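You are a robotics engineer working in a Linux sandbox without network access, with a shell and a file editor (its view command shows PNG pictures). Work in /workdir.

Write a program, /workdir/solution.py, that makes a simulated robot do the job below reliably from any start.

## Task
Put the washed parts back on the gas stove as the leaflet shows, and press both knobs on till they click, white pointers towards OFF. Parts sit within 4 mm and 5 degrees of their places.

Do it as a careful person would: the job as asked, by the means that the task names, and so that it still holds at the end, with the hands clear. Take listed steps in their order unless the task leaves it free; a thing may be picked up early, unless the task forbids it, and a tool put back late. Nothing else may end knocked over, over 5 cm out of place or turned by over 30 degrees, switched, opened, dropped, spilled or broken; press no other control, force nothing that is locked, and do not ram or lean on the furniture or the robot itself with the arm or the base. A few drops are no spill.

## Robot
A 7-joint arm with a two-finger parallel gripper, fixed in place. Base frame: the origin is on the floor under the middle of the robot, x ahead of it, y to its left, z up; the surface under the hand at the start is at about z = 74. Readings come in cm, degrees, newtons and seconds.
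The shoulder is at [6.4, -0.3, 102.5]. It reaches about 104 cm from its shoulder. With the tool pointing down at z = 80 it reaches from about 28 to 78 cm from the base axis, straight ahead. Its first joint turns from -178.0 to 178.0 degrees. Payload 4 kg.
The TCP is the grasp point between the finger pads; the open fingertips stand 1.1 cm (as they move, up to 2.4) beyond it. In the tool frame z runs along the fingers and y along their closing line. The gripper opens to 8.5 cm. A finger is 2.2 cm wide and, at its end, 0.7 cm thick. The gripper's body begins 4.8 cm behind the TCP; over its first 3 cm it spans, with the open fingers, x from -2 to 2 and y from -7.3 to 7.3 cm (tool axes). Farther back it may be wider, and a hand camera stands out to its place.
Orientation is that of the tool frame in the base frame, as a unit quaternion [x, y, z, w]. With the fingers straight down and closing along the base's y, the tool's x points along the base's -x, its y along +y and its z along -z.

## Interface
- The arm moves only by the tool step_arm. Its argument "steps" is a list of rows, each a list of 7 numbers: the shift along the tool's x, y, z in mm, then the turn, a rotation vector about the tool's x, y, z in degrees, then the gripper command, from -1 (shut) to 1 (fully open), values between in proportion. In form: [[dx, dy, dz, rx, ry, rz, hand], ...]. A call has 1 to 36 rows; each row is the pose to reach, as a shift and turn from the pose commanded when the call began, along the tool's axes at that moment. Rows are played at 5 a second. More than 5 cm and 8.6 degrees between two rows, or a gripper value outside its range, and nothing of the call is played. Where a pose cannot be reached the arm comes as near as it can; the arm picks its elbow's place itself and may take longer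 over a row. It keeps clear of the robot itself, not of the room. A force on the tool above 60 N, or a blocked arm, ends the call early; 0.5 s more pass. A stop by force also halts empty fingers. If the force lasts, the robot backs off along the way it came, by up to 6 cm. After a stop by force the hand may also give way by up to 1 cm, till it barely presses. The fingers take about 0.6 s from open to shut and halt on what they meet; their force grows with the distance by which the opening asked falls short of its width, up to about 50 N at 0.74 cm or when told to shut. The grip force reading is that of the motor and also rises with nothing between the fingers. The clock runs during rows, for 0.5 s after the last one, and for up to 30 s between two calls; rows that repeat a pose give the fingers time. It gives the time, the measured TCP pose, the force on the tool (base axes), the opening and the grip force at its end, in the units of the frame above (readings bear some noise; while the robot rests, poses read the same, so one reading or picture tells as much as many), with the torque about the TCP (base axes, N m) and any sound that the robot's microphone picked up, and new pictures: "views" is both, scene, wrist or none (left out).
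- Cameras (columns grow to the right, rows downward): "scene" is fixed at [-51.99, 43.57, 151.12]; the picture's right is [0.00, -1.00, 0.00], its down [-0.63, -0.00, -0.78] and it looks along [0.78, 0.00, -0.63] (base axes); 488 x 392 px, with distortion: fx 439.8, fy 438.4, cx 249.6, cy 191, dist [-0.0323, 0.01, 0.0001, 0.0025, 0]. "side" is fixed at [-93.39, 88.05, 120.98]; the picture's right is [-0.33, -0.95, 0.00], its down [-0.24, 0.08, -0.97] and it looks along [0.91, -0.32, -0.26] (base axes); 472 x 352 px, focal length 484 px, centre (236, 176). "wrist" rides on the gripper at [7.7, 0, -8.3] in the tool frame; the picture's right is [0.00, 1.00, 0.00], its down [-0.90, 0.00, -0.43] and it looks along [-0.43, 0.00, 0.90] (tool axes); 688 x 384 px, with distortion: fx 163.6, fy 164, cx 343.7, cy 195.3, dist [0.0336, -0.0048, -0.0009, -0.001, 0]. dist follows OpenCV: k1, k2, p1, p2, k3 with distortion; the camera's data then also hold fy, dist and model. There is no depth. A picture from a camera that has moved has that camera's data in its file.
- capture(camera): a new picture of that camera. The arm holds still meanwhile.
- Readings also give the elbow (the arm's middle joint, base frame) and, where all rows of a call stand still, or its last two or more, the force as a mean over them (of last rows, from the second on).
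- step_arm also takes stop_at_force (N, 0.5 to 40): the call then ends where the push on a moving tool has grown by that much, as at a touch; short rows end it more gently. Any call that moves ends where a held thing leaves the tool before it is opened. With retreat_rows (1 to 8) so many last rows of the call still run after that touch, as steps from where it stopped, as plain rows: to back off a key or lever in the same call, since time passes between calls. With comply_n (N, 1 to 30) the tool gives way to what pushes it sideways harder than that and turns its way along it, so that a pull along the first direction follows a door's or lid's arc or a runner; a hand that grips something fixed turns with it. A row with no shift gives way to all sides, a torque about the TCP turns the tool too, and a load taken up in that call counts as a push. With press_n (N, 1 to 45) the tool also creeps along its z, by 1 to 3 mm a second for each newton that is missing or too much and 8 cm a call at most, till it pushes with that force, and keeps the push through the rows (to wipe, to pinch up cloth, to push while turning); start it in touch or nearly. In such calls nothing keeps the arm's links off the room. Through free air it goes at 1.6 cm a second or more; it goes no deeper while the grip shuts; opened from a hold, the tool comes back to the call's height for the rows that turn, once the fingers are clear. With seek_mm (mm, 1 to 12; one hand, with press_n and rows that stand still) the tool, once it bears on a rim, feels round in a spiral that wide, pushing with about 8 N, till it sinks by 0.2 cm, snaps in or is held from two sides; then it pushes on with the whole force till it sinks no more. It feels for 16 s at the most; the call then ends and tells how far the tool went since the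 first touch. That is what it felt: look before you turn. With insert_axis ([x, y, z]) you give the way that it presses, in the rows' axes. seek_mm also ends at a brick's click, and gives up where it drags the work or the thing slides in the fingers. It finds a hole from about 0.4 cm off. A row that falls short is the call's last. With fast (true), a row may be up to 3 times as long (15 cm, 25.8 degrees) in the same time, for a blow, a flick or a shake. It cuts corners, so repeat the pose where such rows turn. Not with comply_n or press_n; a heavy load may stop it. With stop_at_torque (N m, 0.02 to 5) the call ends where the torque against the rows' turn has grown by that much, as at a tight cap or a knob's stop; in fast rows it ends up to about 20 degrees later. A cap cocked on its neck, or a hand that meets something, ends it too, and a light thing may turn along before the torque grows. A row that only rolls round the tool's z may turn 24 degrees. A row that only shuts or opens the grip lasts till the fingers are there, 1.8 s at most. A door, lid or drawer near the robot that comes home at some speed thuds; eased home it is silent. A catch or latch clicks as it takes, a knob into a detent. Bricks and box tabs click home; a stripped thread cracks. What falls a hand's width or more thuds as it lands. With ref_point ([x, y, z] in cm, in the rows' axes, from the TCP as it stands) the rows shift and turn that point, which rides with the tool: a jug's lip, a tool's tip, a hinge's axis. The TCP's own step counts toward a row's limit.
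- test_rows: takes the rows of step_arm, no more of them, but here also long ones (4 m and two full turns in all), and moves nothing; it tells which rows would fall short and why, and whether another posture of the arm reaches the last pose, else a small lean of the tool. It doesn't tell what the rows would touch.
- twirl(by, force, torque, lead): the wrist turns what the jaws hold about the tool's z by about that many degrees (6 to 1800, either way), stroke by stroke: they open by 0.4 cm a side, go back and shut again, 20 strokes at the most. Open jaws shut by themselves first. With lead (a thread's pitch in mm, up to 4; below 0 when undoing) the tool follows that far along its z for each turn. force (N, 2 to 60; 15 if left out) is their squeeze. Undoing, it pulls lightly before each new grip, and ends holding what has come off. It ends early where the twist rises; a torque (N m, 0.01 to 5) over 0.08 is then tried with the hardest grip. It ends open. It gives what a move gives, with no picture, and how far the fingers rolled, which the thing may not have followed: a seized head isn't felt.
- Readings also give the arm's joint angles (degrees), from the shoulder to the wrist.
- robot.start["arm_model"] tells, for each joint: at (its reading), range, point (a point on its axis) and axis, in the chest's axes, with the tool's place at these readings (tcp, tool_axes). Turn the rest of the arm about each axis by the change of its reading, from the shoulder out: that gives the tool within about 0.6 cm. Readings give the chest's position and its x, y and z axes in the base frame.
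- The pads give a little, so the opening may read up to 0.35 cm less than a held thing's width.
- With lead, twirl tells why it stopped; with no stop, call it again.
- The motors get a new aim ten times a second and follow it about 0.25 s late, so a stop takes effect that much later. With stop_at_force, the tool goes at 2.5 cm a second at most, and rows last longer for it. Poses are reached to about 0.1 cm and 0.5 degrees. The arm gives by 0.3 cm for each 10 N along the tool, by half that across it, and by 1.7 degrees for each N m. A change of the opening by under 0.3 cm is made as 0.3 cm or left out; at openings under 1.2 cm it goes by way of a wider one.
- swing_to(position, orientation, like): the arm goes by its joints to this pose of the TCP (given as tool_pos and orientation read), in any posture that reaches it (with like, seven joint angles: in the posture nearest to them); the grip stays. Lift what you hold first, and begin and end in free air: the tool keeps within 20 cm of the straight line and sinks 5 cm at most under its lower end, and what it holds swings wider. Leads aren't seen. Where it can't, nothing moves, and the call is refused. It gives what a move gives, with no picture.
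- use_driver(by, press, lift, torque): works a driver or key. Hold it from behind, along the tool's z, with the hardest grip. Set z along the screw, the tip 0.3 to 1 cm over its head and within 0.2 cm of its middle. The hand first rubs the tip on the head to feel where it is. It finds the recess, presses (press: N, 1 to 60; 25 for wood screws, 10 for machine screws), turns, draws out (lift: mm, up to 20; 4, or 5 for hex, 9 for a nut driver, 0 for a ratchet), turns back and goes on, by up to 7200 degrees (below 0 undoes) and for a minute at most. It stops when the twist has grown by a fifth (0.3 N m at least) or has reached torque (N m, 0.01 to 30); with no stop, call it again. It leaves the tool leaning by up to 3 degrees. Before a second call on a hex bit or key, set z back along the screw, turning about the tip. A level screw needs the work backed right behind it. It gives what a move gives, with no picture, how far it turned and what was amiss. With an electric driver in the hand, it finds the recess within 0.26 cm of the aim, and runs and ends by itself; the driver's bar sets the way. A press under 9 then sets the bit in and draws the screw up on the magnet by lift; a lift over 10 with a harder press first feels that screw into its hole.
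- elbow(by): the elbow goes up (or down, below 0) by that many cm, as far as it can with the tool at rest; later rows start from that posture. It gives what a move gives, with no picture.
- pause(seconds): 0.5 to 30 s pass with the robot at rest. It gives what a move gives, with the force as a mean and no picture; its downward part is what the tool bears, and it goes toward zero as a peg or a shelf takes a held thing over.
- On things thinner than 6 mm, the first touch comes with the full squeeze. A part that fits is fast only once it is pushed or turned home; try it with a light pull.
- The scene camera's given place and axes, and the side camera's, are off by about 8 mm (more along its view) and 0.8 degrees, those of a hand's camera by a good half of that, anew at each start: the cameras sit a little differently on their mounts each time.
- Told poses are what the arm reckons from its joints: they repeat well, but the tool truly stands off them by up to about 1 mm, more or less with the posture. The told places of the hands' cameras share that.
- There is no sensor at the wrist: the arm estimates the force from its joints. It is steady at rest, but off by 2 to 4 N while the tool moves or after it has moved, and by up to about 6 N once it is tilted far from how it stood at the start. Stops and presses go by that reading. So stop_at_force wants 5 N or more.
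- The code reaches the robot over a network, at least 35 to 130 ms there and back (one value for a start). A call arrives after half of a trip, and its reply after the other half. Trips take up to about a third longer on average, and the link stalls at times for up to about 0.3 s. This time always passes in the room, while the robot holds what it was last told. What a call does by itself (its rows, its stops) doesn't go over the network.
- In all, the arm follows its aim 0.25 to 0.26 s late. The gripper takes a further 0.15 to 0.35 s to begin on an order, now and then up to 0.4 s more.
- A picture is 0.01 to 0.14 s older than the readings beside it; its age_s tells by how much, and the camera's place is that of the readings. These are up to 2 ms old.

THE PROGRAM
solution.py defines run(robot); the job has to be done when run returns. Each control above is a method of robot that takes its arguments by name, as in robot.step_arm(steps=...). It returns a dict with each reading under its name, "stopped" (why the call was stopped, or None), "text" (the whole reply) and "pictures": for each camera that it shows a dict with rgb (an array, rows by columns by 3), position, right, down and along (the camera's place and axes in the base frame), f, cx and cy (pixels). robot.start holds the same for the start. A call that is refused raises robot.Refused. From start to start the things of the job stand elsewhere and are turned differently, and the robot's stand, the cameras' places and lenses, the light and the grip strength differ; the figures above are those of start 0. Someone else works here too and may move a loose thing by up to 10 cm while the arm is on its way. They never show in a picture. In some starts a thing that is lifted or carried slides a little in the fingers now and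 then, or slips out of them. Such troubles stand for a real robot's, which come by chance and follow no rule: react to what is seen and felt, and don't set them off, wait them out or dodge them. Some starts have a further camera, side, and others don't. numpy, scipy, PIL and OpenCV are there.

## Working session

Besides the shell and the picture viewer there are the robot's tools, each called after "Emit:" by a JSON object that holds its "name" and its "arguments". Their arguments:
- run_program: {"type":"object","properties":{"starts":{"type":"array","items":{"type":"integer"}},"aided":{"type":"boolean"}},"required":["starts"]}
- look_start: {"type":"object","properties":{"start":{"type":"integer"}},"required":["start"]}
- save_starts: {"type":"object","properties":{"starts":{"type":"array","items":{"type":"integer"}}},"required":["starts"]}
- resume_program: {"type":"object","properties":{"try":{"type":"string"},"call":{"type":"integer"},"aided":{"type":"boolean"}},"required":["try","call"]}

Start 0 reads:
time: 0.0
tool_pos: [30.66, 34.23, 103.41]
orientation: [-0.003, 1.0, -0.001, 0.0]
force: [0.0, 0.0, 0.0]
ft_torque: [0.0, 0.0, 0.0]
gripper_width: 8.51
grasp_force: 0.0
joint angles: [52.9, 16.6, -1.6, 89.0, 0.6, 74.5, 125.7]
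elbow: [13.7, 9.2, 142.8]
chest position: [0.01, 0.0, 102.47]
chest axes: [[1.0, 0.0, 0.0], [0.0, 1.0, 0.0], [0.0, 0.0, 1.0]]
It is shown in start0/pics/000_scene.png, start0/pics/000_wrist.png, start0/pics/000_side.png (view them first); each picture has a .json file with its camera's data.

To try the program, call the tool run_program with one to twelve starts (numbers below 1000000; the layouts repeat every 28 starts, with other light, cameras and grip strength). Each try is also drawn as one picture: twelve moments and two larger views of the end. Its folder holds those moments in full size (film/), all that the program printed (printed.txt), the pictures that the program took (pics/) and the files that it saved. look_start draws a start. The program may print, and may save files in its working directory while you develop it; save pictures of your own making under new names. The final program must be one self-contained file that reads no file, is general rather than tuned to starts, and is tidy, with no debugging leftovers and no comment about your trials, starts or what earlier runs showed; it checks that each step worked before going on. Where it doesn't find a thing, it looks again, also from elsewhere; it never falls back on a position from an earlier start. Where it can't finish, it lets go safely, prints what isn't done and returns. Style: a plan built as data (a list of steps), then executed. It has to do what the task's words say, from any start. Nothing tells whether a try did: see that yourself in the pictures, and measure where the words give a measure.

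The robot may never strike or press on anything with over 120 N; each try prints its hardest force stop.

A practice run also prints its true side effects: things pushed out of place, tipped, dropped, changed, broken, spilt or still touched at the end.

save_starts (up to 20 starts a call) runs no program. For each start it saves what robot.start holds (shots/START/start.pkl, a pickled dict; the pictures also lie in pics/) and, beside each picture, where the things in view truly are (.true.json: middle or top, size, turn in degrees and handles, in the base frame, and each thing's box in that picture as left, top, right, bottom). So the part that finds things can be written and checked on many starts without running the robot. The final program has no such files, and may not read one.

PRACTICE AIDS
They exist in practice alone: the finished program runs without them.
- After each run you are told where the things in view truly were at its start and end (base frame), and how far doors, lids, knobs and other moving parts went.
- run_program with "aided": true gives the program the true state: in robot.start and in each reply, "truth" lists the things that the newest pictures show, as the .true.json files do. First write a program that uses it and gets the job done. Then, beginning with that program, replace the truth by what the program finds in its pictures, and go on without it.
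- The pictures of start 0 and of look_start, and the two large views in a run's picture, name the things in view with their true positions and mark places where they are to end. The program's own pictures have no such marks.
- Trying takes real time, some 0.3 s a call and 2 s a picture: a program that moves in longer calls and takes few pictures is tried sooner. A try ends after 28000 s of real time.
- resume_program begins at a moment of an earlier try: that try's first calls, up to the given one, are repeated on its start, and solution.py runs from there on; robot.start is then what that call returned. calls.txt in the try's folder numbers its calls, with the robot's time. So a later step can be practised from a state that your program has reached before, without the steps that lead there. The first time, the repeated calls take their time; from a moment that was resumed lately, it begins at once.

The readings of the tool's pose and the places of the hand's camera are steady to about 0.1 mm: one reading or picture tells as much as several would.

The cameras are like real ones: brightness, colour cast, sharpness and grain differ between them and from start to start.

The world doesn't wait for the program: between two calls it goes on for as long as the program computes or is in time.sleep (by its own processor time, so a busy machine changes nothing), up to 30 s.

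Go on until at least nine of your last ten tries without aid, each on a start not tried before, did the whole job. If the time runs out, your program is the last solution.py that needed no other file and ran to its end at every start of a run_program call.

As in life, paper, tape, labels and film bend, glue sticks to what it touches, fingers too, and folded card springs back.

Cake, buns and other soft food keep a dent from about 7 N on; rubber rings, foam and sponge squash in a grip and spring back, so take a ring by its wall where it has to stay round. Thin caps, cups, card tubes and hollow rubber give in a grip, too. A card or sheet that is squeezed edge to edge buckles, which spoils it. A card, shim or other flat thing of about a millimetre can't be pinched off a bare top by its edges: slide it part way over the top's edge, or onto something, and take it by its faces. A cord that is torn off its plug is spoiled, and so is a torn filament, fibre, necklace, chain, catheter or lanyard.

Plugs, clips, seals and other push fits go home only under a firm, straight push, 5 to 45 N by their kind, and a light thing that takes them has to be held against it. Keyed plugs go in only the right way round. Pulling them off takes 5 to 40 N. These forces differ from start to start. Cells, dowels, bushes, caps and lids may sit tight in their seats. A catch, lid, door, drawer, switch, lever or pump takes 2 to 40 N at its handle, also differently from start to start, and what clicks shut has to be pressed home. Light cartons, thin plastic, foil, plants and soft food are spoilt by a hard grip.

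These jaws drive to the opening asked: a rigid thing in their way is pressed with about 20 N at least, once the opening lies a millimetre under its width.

```bash
cd /workdir; ls -laR . | head -50; cat start0/pics/*.json; nproc; free -g; python3 -c "import cv2, scipy, numpy; print(cv2.__version__, scipy.__version__, numpy.__version__)"
```

```text
.:
total 16
drwxr-xr-x  4 agent agent 4096 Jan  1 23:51 .
drwxr-xr-x 22 root  root  4096 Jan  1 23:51 ..
drwxr-xr-x  2 agent agent 4096 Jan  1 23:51 pics
drwxr-xr-x  3 agent agent 4096 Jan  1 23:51 start0

./pics:
total 8
drwxr-xr-x 2 agent agent 4096 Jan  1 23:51 .
drwxr-xr-x 4 agent agent 4096 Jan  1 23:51 ..

./start0:
total 12
drwxr-xr-x 3 agent agent 4096 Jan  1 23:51 .
drwxr-xr-x 4 agent agent 4096 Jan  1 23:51 ..
drwxr-xr-x 2 agent agent 4096 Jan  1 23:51 pics

./start0/pics:
total 920
drwxr-xr-x 2 agent agent   4096 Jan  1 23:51 .
drwxr-xr-x 3 agent agent   4096 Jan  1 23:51 ..
-rw-r--r-- 1 agent agent    269 Jan  1  1970 000_scene.json
-rw-r--r-- 1 agent agent 307391 Jan  1  1970 000_scene.png
-rw-r--r-- 1 agent agent    198 Jan  1  1970 000_side.json
-rw-r--r-- 1 agent agent 210679 Jan  1  1970 000_side.png
-rw-r--r-- 1 agent agent    272 Jan  1  1970 000_wrist.json
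-rw-r--r-- 1 agent agent 394139 Jan  1  1970 000_wrist.png
{"position": [-51.99, 43.57, 151.12], "right": [0.0039, -1.0, 0.0], "down": [-0.6251, -0.0024, -0.7806], "along": [0.7806, 0.003, -0.6251], "f": 439.8, "cx": 249.6, "cy": 191.0, "fy": 438.4, "dist": [-0.0323, 0.01, 0.0001, 0.0025, 0], "model": "radial", "age_s": 0.042}{"position": [-93.39, 88.05, 120.98], "right": [-0.3262, -0.9453, 0.0], "down": [-0.2417, 0.0834, -0.9668], "along": [0.9139, -0.3154, -0.2557], "f": 483.6, "cx": 236.0, "cy": 176.0, "age_s": 0.037}{"position": [22.9, 34.21, 111.75], "right": [-0.0068, 1.0, -0.0028], "down": [0.9027, 0.0073, 0.4303], "along": [0.4303, 0.0005, -0.9027], "f": 163.6, "cx": 343.7, "cy": 195.3, "fy": 164.0, "dist": [0.0336, -0.0048, -0.0009, -0.001, 0], "model": "radial", "age_s": 0.042}2
               total        used        free      shared  buff/cache   available
Mem:               3           0           3           0           0           3
Swap:              0           0           0
4.12.0 1.16.1 2.3.5
```

View /workdir/start0/pics/000_scene.png

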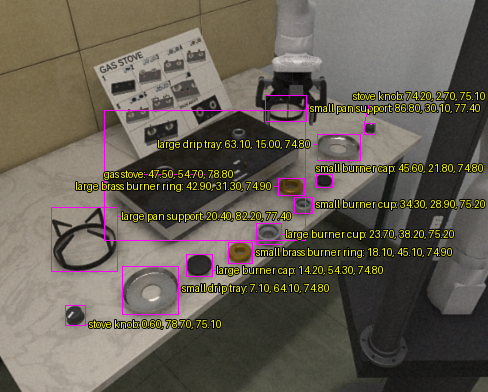

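View /workdir/start0/pics/000_wrist.png

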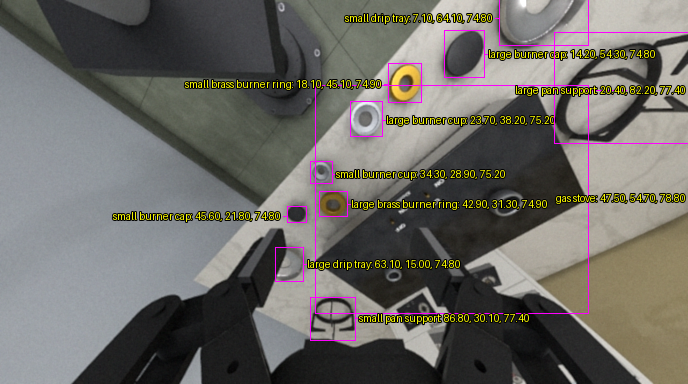

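View /workdir/start0/pics/000_side.png

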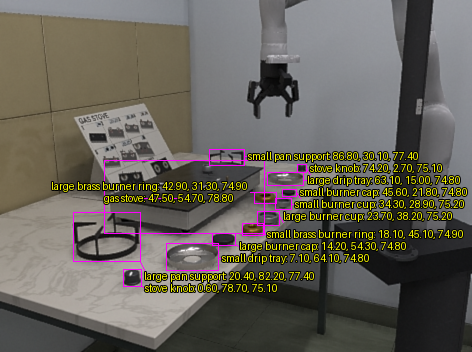

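Emit:
{"name": "save_starts", "arguments": {"starts": [0,1,2,3,4,5,6,7,8,9,10,11,12,13]}}

```text
shots/0: start.pkl, pics/000_scene.true.json, pics/000_wrist.true.json, pics/000_side.true.json
shots/1: start.pkl, pics/000_scene.true.json, pics/000_wrist.true.json, pics/000_side.true.json
shots/2: start.pkl, pics/000_scene.true.json, pics/000_wrist.true.json, pics/000_side.true.json
shots/3: start.pkl, pics/000_scene.true.json, pics/000_wrist.true.json, pics/000_side.true.json
shots/4: start.pkl, pics/000_scene.true.json, pics/000_wrist.true.json, pics/000_side.true.json
shots/5: start.pkl, pics/000_scene.true.json, pics/000_wrist.true.json, pics/000_side.true.json
shots/6: start.pkl, pics/000_scene.true.json, pics/000_wrist.true.json, pics/000_side.true.json
shots/7: start.pkl, pics/000_scene.true.json, pics/000_wrist.true.json, pics/000_side.true.json
shots/8: start.pkl, pics/000_scene.true.json, pics/000_wrist.true.json, pics/000_side.true.json
shots/9: start.pkl, pics/000_scene.true.json, pics/000_wrist.true.json, pics/000_side.true.json
shots/10: start.pkl, pics/000_scene.true.json, pics/000_wrist.true.json, pics/000_side.true.json
shots/11: start.pkl, pics/000_scene.true.json, pics/000_wrist.true.json, pics/000_side.true.json
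shots/12: start.pkl, pics/000_scene.true.json, pics/000_wrist.true.json, pics/000_side.true.json
shots/13: start.pkl, pics/000_scene.true.json, pics/000_wrist.true.json, pics/000_side.true.json
```

Emit:
{"name": "look_start", "arguments": {"start": 1}}

```text
time: 0.0
tool_pos: [42.09, 9.71, 109.28]
orientation: [0.0, 1.0, 0.0, 0.0]
force: [0.0, 0.0, 0.0]
ft_torque: [0.0, 0.0, 0.0]
gripper_width: 8.52
grasp_force: 0.1
joint angles: [-39.0, 29.3, -86.5, 87.1, 29.3, 90.8, 133.5]
elbow: [20.91, -13.5, 139.51]
chest position: [-0.0, -0.02, 102.48]
chest axes: [[1.0, 0.0, 0.0], [0.0, 1.0, 0.0], [0.0, 0.0, 1.0]]
pictures: runs/002_start1/pics/000_scene.png, runs/002_start1/pics/000_wrist.png, runs/002_start1/pics/000_side.png
```

```bash
cd /workdir; ls shots/0 shots/0/pics; cat shots/0/pics/000_scene.true.json; echo; python3 -c "
import pickle
d=pickle.load(open('shots/0/start.pkl','rb'))
for k,v in d.items():
    if k=='pictures':
        for c,p in v.items():
            print(c,{a:(b if a!='rgb' else b.shape) for a,b in p.items()})
    else: print(k,v)
"
```

```text
shots/0:
pics
start.pkl

shots/0/pics:
000_scene.json
000_scene.png
000_scene.true.json
000_side.json
000_side.png
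000_side.true.json
000_wrist.json
000_wrist.png
000_wrist.true.json
{"time_s": 0.0, "things": [{"name": "gas stove", "centre": [47.5, 54.7, 78.8], "size": [50.0, 29.1, 9.6], "yaw": -44.0, "tilt": 0, "foot_top_z": [74.0, 83.6], "box": [104, 110, 305, 240]}, {"name": "large drip tray", "centre": [63.1, 15.0, 74.8], "size": [13.2, 13.2, 1.6], "yaw": -25.0, "tilt": 0, "foot_top_z": [74.0, 75.6], "handles": [[60.3, 9.1, 75.1]], "box": [317, 134, 360, 160]}, {"name": "large burner cup", "centre": [23.7, 38.2, 75.2], "size": [6.0, 6.0, 2.4], "yaw": 33.0, "tilt": 0, "foot_top_z": [74.0, 76.4], "box": [256, 223, 281, 244]}, {"name": "large brass burner ring", "centre": [42.9, 31.3, 74.9], "size": [6.8, 6.8, 1.8], "yaw": -136.0, "tilt": 0, "foot_top_z": [74.0, 75.8], "handles": [[41.1, 33.1, 75.2]], "box": [278, 178, 304, 195]}, {"name": "large burner cap", "centre": [14.2, 54.3, 74.8], "size": [5.8, 5.8, 1.6], "yaw": -60.0, "tilt": 0, "foot_top_z": [74.0, 75.5], "box": [186, 254, 212, 276]}, {"name": "large pan support", "centre": [20.4, 82.2, 77.4], "size": [16.0, 16.0, 6.8], "yaw": -110.0, "tilt": 0, "foot_top_z": [74.0, 80.8], "handles": [[15.9, 83.9, 80.2]], "box": [51, 207, 117, 271]}, {"name": "small drip tray", "centre": [7.1, 64.1, 74.8], "size": [12.0, 12.0, 1.6], "yaw": -45.0, "tilt": 0, "foot_top_z": [74.0, 75.6], "handles": [[3.0, 60.0, 75.1]], "box": [122, 266, 178, 314]}, {"name": "small burner cup", "centre": [34.3, 28.9, 75.2], "size": [4.8, 4.8, 2.4], "yaw": -125.0, "tilt": 0, "foot_top_z": [74.0, 76.4], "box": [294, 197, 312, 213]}, {"name": "small brass burner ring", "centre": [18.1, 45.1, 74.9], "size": [5.6, 5.6, 1.8], "yaw": -27.0, "tilt": 0, "foot_top_z": [74.0, 75.8], "handles": [[17.2, 43.3, 75.2]], "box": [228, 242, 252, 263]}, {"name": "small burner cap",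 "centre": [45.6, 21.8, 74.8], "size": [4.6, 4.6, 1.6], "yaw": 152.0, "tilt": 0, "foot_top_z": [74.0, 75.5], "box": [316, 174, 332, 187]}, {"name": "small pan support", "centre": [86.8, 30.1, 77.4], "size": [14.8, 14.8, 6.8], "yaw": 2.0, "tilt": 0, "foot_top_z": [74.0, 80.8], "handles": [[87.0, 25.9, 80.2]], "box": [265, 95, 306, 121]}, {"name": "stove knob", "centre": [0.6, 78.7, 75.1], "size": [3.5, 3.5, 2.2], "yaw": 70.0, "tilt": 0, "foot_top_z": [74.0, 76.2], "box": [65, 305, 85, 325]}, {"name": "stove knob", "centre": [74.2, 2.7, 75.1], "size": [3.5, 3.5, 2.2], "yaw": -119.0, "tilt": 0, "foot_top_z": [74.0, 76.2], "box": [364, 123, 375, 134]}]}
stopped None
text time: 0.0
tool_pos: [30.66, 34.23, 103.41]
orientation: [-0.003, 1.0, -0.001, 0.0]
force: [0.0, 0.0, 0.0]
ft_torque: [0.0, 0.0, 0.0]
gripper_width: 8.51
grasp_force: 0.0
joint angles: [52.9, 16.6, -1.6, 89.0, 0.6, 74.5, 125.7]
elbow: [13.7, 9.2, 142.8]
chest position: [0.01, 0.0, 102.47]
chest axes: [[1.0, 0.0, 0.0], [0.0, 1.0, 0.0], [0.0, 0.0, 1.0]]
time 0.0
tool_pos [30.66, 34.23, 103.41]
orientation [-0.003, 1.0, -0.001, 0.0]
force [0.0, 0.0, 0.0]
ft_torque [0.0, 0.0, 0.0]
gripper_width 8.51
grasp_force 0.0
joint angles [52.9, 16.6, -1.6, 89.0, 0.6, 74.5, 125.7]
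elbow [13.7, 9.2, 142.8]
chest position [0.01, 0.0, 102.47]
chest axes [[1.0, 0.0, 0.0], [0.0, 1.0, 0.0], [0.0, 0.0, 1.0]]
scene {'position': array([-51.99,  43.57, 151.12]), 'right': array([ 0.0039, -1.    ,  0.    ]), 'down': array([-0.6251, -0.0024, -0.7806]), 'along': array([ 0.7806,  0.003 , -0.6251]), 'f': 439.8, 'cx': 249.6, 'cy': 191.0, 'fy': 438.4, 'dist': array([-0.0323,  0.01  ,  0.0001,  0.0025,  0.    ]), 'model': 'radial', 'age_s': 0.042, 'rgb': (392, 488, 3)}
wrist {'position': array([ 22.9 ,  34.21, 111.75]), 'right': array([-0.0068,  1.    , -0.0028]), 'down': array([0.9027, 0.0073, 0.4303]), 'along': array([ 4.303e-01,  5.000e-04, -9.027e-01]), 'f': 163.6, 'cx': 343.7, 'cy': 195.3, 'fy': 164.0, 'dist': array([ 0.0336, -0.0048, -0.0009, -0.001 ,  0.    ]), 'model': 'radial', 'age_s': 0.042, 'rgb': (384, 688, 3)}
side {'position': array([-93.39,  88.05, 120.98]), 'right': array([-0.3262, -0.9453,  0.    ]), 'down': array([-0.2417,  0.0834, -0.9668]), 'along': array([ 0.9139, -0.3154, -0.2557]), 'f': 483.6, 'cx': 236.0, 'cy': 176.0, 'age_s': 0.037, 'rgb': (352, 472, 3)}
arm_model {'at': [52.92, 16.59, -1.62, 89.02, 0.58, 74.5, 125.71], 'range': [[-175.0, 175.0], [-126.0, 126.0], [-175.0, 175.0], [2.0, 145.0], [-175.0, 175.0], [-117.0, 117.0], [-175.0, 175.0]], 'point': [[6.0, 0.0, -12.84], [6.43, -0.32, 0.0], [10.56, 4.08, 20.16], [13.66, 9.24, 40.33], [24.77, 25.98, 34.73], [30.67, 34.31, 31.88], [30.66, 34.27, 15.14]], 'axis': [[0.0, 0.0, 1.0], [-0.7978, 0.6029, 0.0], [-0.1721, -0.2277, -0.9584], [-0.8138, 0.5811, 0.008], [-0.558, -0.7851, 0.2689], [-0.8154, 0.5789, -0.0016], [-0.0003, 0.0025, 1.0]], 'slides': [False, False, False, False, False, False, False], 'tcp': [30.66, 34.24, 0.93], 'tool_axes': [[-1.0, -0.0058, -0.0003], [-0.0058, 1.0, -0.0025], [0.0003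, -0.0025, -1.0]]}
```

```bash
cd /workdir; python3 -c "
from PIL import Image
im=Image.open('shots/0/pics/000_scene.png'); im.resize((im.width*3,im.height*3),Image.LANCZOS).save('pics/a.png')
im=Image.open('shots/0/pics/000_wrist.png'); im.resize((im.width*2,im.height*2),Image.LANCZOS).save('pics/b.png')
"
```

```text
(no output)
```

View /workdir/pics/a.png

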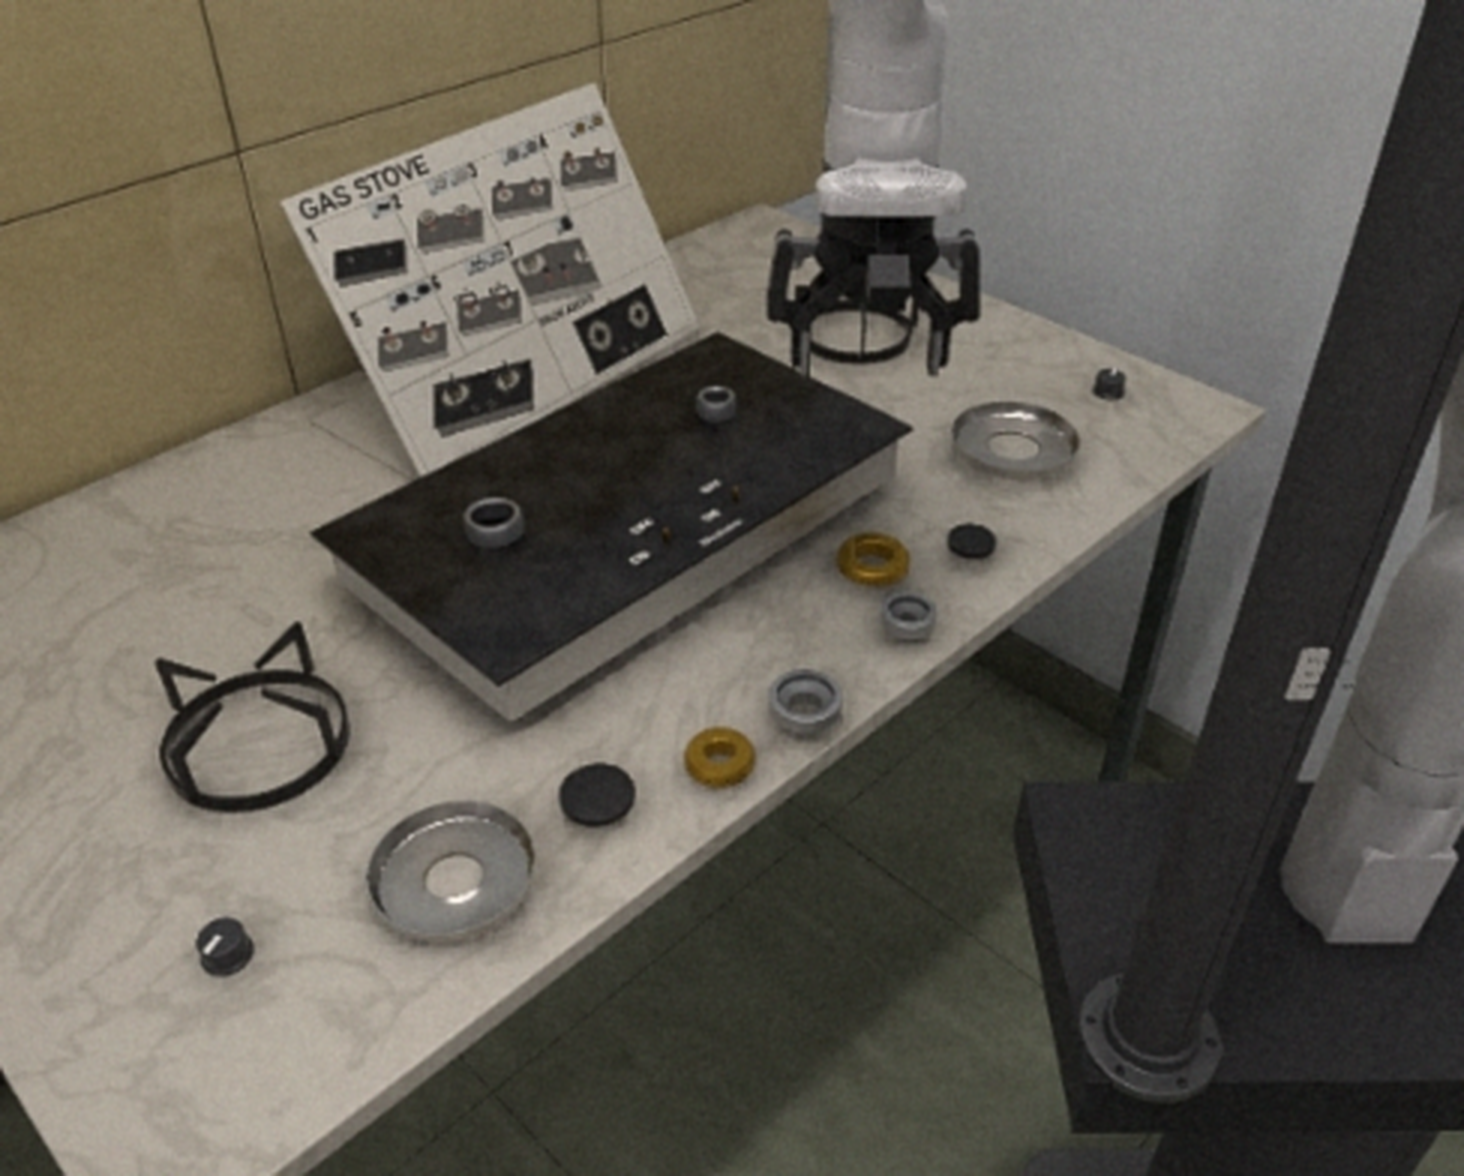

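View /workdir/pics/b.png

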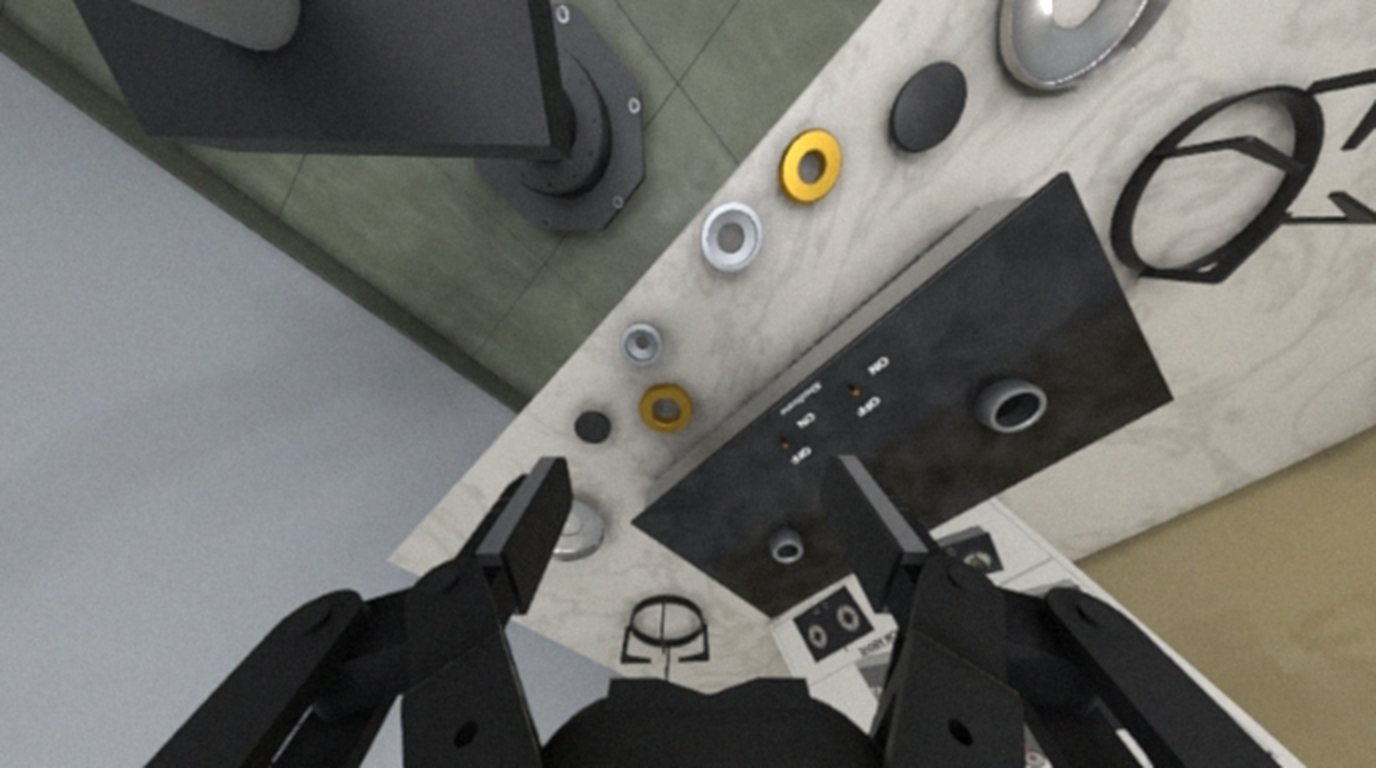

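Emit:
{"name": "save_starts", "arguments": {"starts": [14,15,16,17,18,19,20,21,22,23,24,25,26,27]}}

```text
shots/14: start.pkl, pics/000_scene.true.json, pics/000_wrist.true.json, pics/000_side.true.json
shots/15: start.pkl, pics/000_scene.true.json, pics/000_wrist.true.json, pics/000_side.true.json
shots/16: start.pkl, pics/000_scene.true.json, pics/000_wrist.true.json, pics/000_side.true.json
shots/17: start.pkl, pics/000_scene.true.json, pics/000_wrist.true.json, pics/000_side.true.json
shots/18: start.pkl, pics/000_scene.true.json, pics/000_wrist.true.json, pics/000_side.true.json
shots/19: start.pkl, pics/000_scene.true.json, pics/000_wrist.true.json, pics/000_side.true.json
shots/20: start.pkl, pics/000_scene.true.json, pics/000_wrist.true.json, pics/000_side.true.json
shots/21: start.pkl, pics/000_scene.true.json, pics/000_wrist.true.json, pics/000_side.true.json
shots/22: start.pkl, pics/000_scene.true.json, pics/000_wrist.true.json, pics/000_side.true.json
shots/23: start.pkl, pics/000_scene.true.json, pics/000_wrist.true.json, pics/000_side.true.json
shots/24: start.pkl, pics/000_scene.true.json, pics/000_wrist.true.json, pics/000_side.true.json
shots/25: start.pkl, pics/000_scene.true.json, pics/000_wrist.true.json, pics/000_side.true.json
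shots/26: start.pkl, pics/000_scene.true.json, pics/000_wrist.true.json, pics/000_side.true.json
shots/27: start.pkl, pics/000_scene.true.json, pics/000_wrist.true.json, pics/000_side.true.json
```

```bash
cd /workdir; python3 -c "
from PIL import Image
import json
for k in range(2):
    W=Image.new('RGB',(4*500,4*400))
    for i in range(14):
        s=k*14+i
        im=Image.open(f'shots/{s}/pics/000_scene.png'); 
        W.paste(im,((i%4)*500,(i//4)*400))
    W.save(f'pics/m{k}.png')
import pickle
for s in range(28):
    d=pickle.load(open(f'shots/{s}/start.pkl','rb'))
    t=json.load(open(f'shots/{s}/pics/000_scene.true.json'))['things']
    st=[x for x in t if x['name']=='gas stove'][0]
    print(s,d['tool_pos'],d['chest position'],list(d['pictures']),d['pictures']['scene']['position'],d['pictures']['scene']['rgb'].shape,d['pictures']['wrist']['rgb'].shape,d['pictures']['wrist']['f'],st['centre'],st['size'],st['yaw'],st['foot_top_z'],len(t))
"
```

```text
0 [30.66, 34.23, 103.41] [0.01, 0.0, 102.47] ['scene', 'wrist', 'side'] [-51.99  43.57 151.12] (392, 488, 3) (384, 688, 3) 163.6 [47.5, 54.7, 78.8] [50.0, 29.1, 9.6] -44.0 [74.0, 83.6] 13
1 [42.09, 9.71, 109.28] [-0.0, -0.02, 102.48] ['scene', 'wrist', 'side'] [-35.52  44.74 167.92] (392, 488, 3) (384, 688, 3) 163.6 [52.4, 38.1, 78.8] [50.0, 29.1, 9.6] -45.0 [74.0, 83.6] 13
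2 [17.51, 33.28, 111.96] [0.02, -0.01, 102.46] ['scene', 'wrist', 'side'] [ 64.31 -12.57 175.95] (392, 488, 3) (384, 688, 3) 163.6 [44.7, 50.0, 78.8] [50.0, 29.1, 9.6] -47.0 [74.0, 83.6] 13
3 [17.83, 42.38, 103.38] [-0.01, -0.01, 102.49] ['scene', 'wrist', 'side'] [ 60.85 -47.73 158.4 ] (392, 488, 3) (384, 688, 3) 163.6 [54.1, 44.4, 78.8] [50.0, 29.1, 9.6] -43.0 [74.0, 83.6] 13
4 [42.63, -15.38, 107.55] [0.0, -0.0, 102.48] ['scene', 'wrist', 'side'] [ 44.23  68.89 171.59] (392, 488, 3) (384, 688, 3) 163.6 [61.8, 1.6, 78.8] [50.0, 29.1, 9.6] -89.0 [74.0, 83.6] 13
5 [27.37, 36.94, 109.55] [0.01, 0.01, 102.49] ['scene', 'wrist', 'side'] [ 51.19 -38.73 171.91] (392, 488, 3) (384, 688, 3) 163.6 [46.0, 40.7, 78.8] [50.0, 29.1, 9.6] -46.0 [74.0, 83.6] 13
6 [32.84, 32.22, 103.56] [0.01, 0.01, 102.47] ['scene', 'wrist', 'side'] [-40.82  69.85 164.96] (392, 488, 3) (384, 688, 3) 163.6 [42.3, 55.7, 78.8] [50.0, 29.1, 9.6] -45.0 [74.0, 83.6] 13
7 [13.59, 42.24, 106.03] [-0.01, 0.0, 102.48] ['scene', 'wrist', 'side'] [ 65.11 -26.48 171.92] (392, 488, 3) (384, 688, 3) 163.6 [46.4, 46.4, 78.8] [50.0, 29.1, 9.6] -45.0 [74.0, 83.6] 13
8 [34.13, 30.82, 101.97] [0.01, -0.01, 102.48] ['scene', 'wrist', 'side'] [ 56.74 -48.51 154.18] (392, 488, 3) (384, 688, 3) 163.6 [54.9, 41.1, 78.8] [50.0, 29.1, 9.6] -45.0 [74.0, 83.6] 13
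9 [50.47, -16.41, 104.52] [-0.01, -0.01, 102.49] ['scene', 'wrist', 'side'] [ -1.79  78.26 143.71] (392, 488, 3) (384, 688, 3) 163.6 [71.8, 5.5, 78.8] [50.0, 29.1, 9.6] -87.0 [74.0, 83.6] 13
10 [48.42, 13.83, 106.86] [0.01, -0.0, 102.48] ['scene', 'wrist', 'side'] [-24.4   54.09 170.88] (392, 488, 3) (384, 688, 3) 163.6 [53.7, 39.3, 78.8] [50.0, 29.1, 9.6] -45.0 [74.0, 83.6] 13
11 [14.38, 43.66, 103.96] [0.01, -0.02, 102.48] ['scene', 'wrist', 'side'] [ 44.94 -45.94 151.58] (392, 488, 3) (384, 688, 3) 163.6 [50.6, 50.8, 78.8] [50.0, 29.1, 9.6] -46.0 [74.0, 83.6] 13
12 [42.8, 16.91, 102.56] [0.01, 0.01, 102.49] ['scene', 'wrist', 'side'] [-45.    76.55 153.42] (392, 488, 3) (384, 688, 3) 163.6 [46.6, 47.3, 78.8] [50.0, 29.1, 9.6] -51.0 [74.0, 83.6] 13
13 [41.21, 20.29, 110.61] [-0.0, -0.02, 102.49] ['scene', 'wrist', 'side'] [  7.15 -51.84 173.59] (392, 488, 3) (384, 688, 3) 163.6 [65.0, 4.0, 78.8] [50.0, 29.1, 9.6] -94.0 [74.0, 83.6] 13
14 [49.01, 13.9, 111.28] [-0.01, 0.01, 102.49] ['scene', 'wrist', 'side'] [-98.36  47.   204.94] (392, 488, 3) (384, 688, 3) 163.6 [44.8, 41.2, 78.8] [50.0, 29.1, 9.6] -45.0 [74.0, 83.6] 13
15 [20.47, 42.57, 103.18] [-0.0, 0.01, 102.49] ['scene', 'wrist', 'side'] [ 63.88 -16.92 167.77] (392, 488, 3) (384, 688, 3) 163.6 [48.2, 54.1, 78.8] [50.0, 29.1, 9.6] -45.0 [74.0, 83.6] 13
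16 [48.57, 9.2, 104.43] [0.01, 0.02, 102.48] ['scene', 'wrist', 'side'] [-55.33  82.65 190.98] (392, 488, 3) (384, 688, 3) 163.6 [52.4, 51.5, 78.8] [50.0, 29.1, 9.6] -45.0 [74.0, 83.6] 13
17 [34.95, 29.83, 104.27] [0.01, 0.01, 102.49] ['scene', 'wrist', 'side'] [-51.04  35.62 185.38] (392, 488, 3) (384, 688, 3) 163.6 [58.0, 43.0, 78.8] [50.0, 29.1, 9.6] -48.0 [74.0, 83.6] 13
18 [35.05, 29.78, 102.77] [0.0, 0.02, 102.48] ['scene', 'wrist', 'side'] [ 20.12 -61.55 175.76] (392, 488, 3) (384, 688, 3) 163.6 [61.9, -0.8, 78.8] [50.0, 29.1, 9.6] -91.0 [74.0, 83.6] 13
19 [52.54, 7.94, 103.46] [-0.0, -0.0, 102.49] ['scene', 'wrist', 'side'] [-28.32  82.35 151.41] (392, 488, 3) (384, 688, 3) 163.6 [46.4, 38.7, 78.8] [50.0, 29.1, 9.6] -43.0 [74.0, 83.6] 13
20 [36.94, 27.3, 110.52] [-0.02, -0.0, 102.49] ['scene', 'wrist', 'side'] [ 21.71  97.62 154.06] (392, 488, 3) (384, 688, 3) 163.6 [65.6, 10.8, 78.8] [50.0, 29.1, 9.6] -91.0 [74.0, 83.6] 13
21 [49.34, 17.67, 104.57] [0.01, 0.0, 102.5] ['scene', 'wrist', 'side'] [-53.83  46.64 152.59] (392, 488, 3) (384, 688, 3) 163.6 [43.4, 52.1, 78.8] [50.0, 29.1, 9.6] -46.0 [74.0, 83.6] 13
22 [51.17, 0.31, 102.19] [0.01, -0.01, 102.49] ['scene', 'wrist', 'side'] [  4.76  77.26 149.01] (392, 488, 3) (384, 688, 3) 163.6 [63.0, 9.4, 78.8] [50.0, 29.1, 9.6] -89.0 [74.0, 83.6] 14
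23 [46.24, 28.55, 106.46] [-0.01, 0.01, 102.5] ['scene', 'wrist', 'side'] [ 37.65 -57.83 143.41] (392, 488, 3) (384, 688, 3) 163.6 [56.5, 41.8, 78.8] [50.0, 29.1, 9.6] -52.0 [74.0, 83.6] 13
24 [42.84, 16.66, 106.28] [0.01, -0.01, 102.48] ['scene', 'wrist', 'side'] [-32.18  62.04 170.75] (392, 488, 3) (384, 688, 3) 163.6 [46.4, 39.3, 78.8] [50.0, 29.1, 9.6] -45.0 [74.0, 83.6] 13
25 [37.12, 27.3, 112.86] [-0.0, -0.0, 102.47] ['scene', 'wrist', 'side'] [-42.61  61.37 170.39] (392, 488, 3) (384, 688, 3) 163.6 [37.8, 46.9, 78.8] [50.0, 29.1, 9.6] -43.0 [74.0, 83.6] 13
26 [45.95, 1.15, 110.91] [-0.0, 0.02, 102.48] ['scene', 'wrist', 'side'] [-33.14  32.22 161.14] (392, 488, 3) (384, 688, 3) 163.6 [52.2, 50.2, 78.8] [50.0, 29.1, 9.6] -39.0 [74.0, 83.6] 13
27 [13.48, 43.97, 104.94] [-0.0, 0.01, 102.48] ['scene', 'wrist', 'side'] [-77.82  93.08 160.68] (392, 488, 3) (384, 688, 3) 163.6 [43.7, 52.0, 78.8] [50.0, 29.1, 9.6] -40.0 [74.0, 83.6] 13
```

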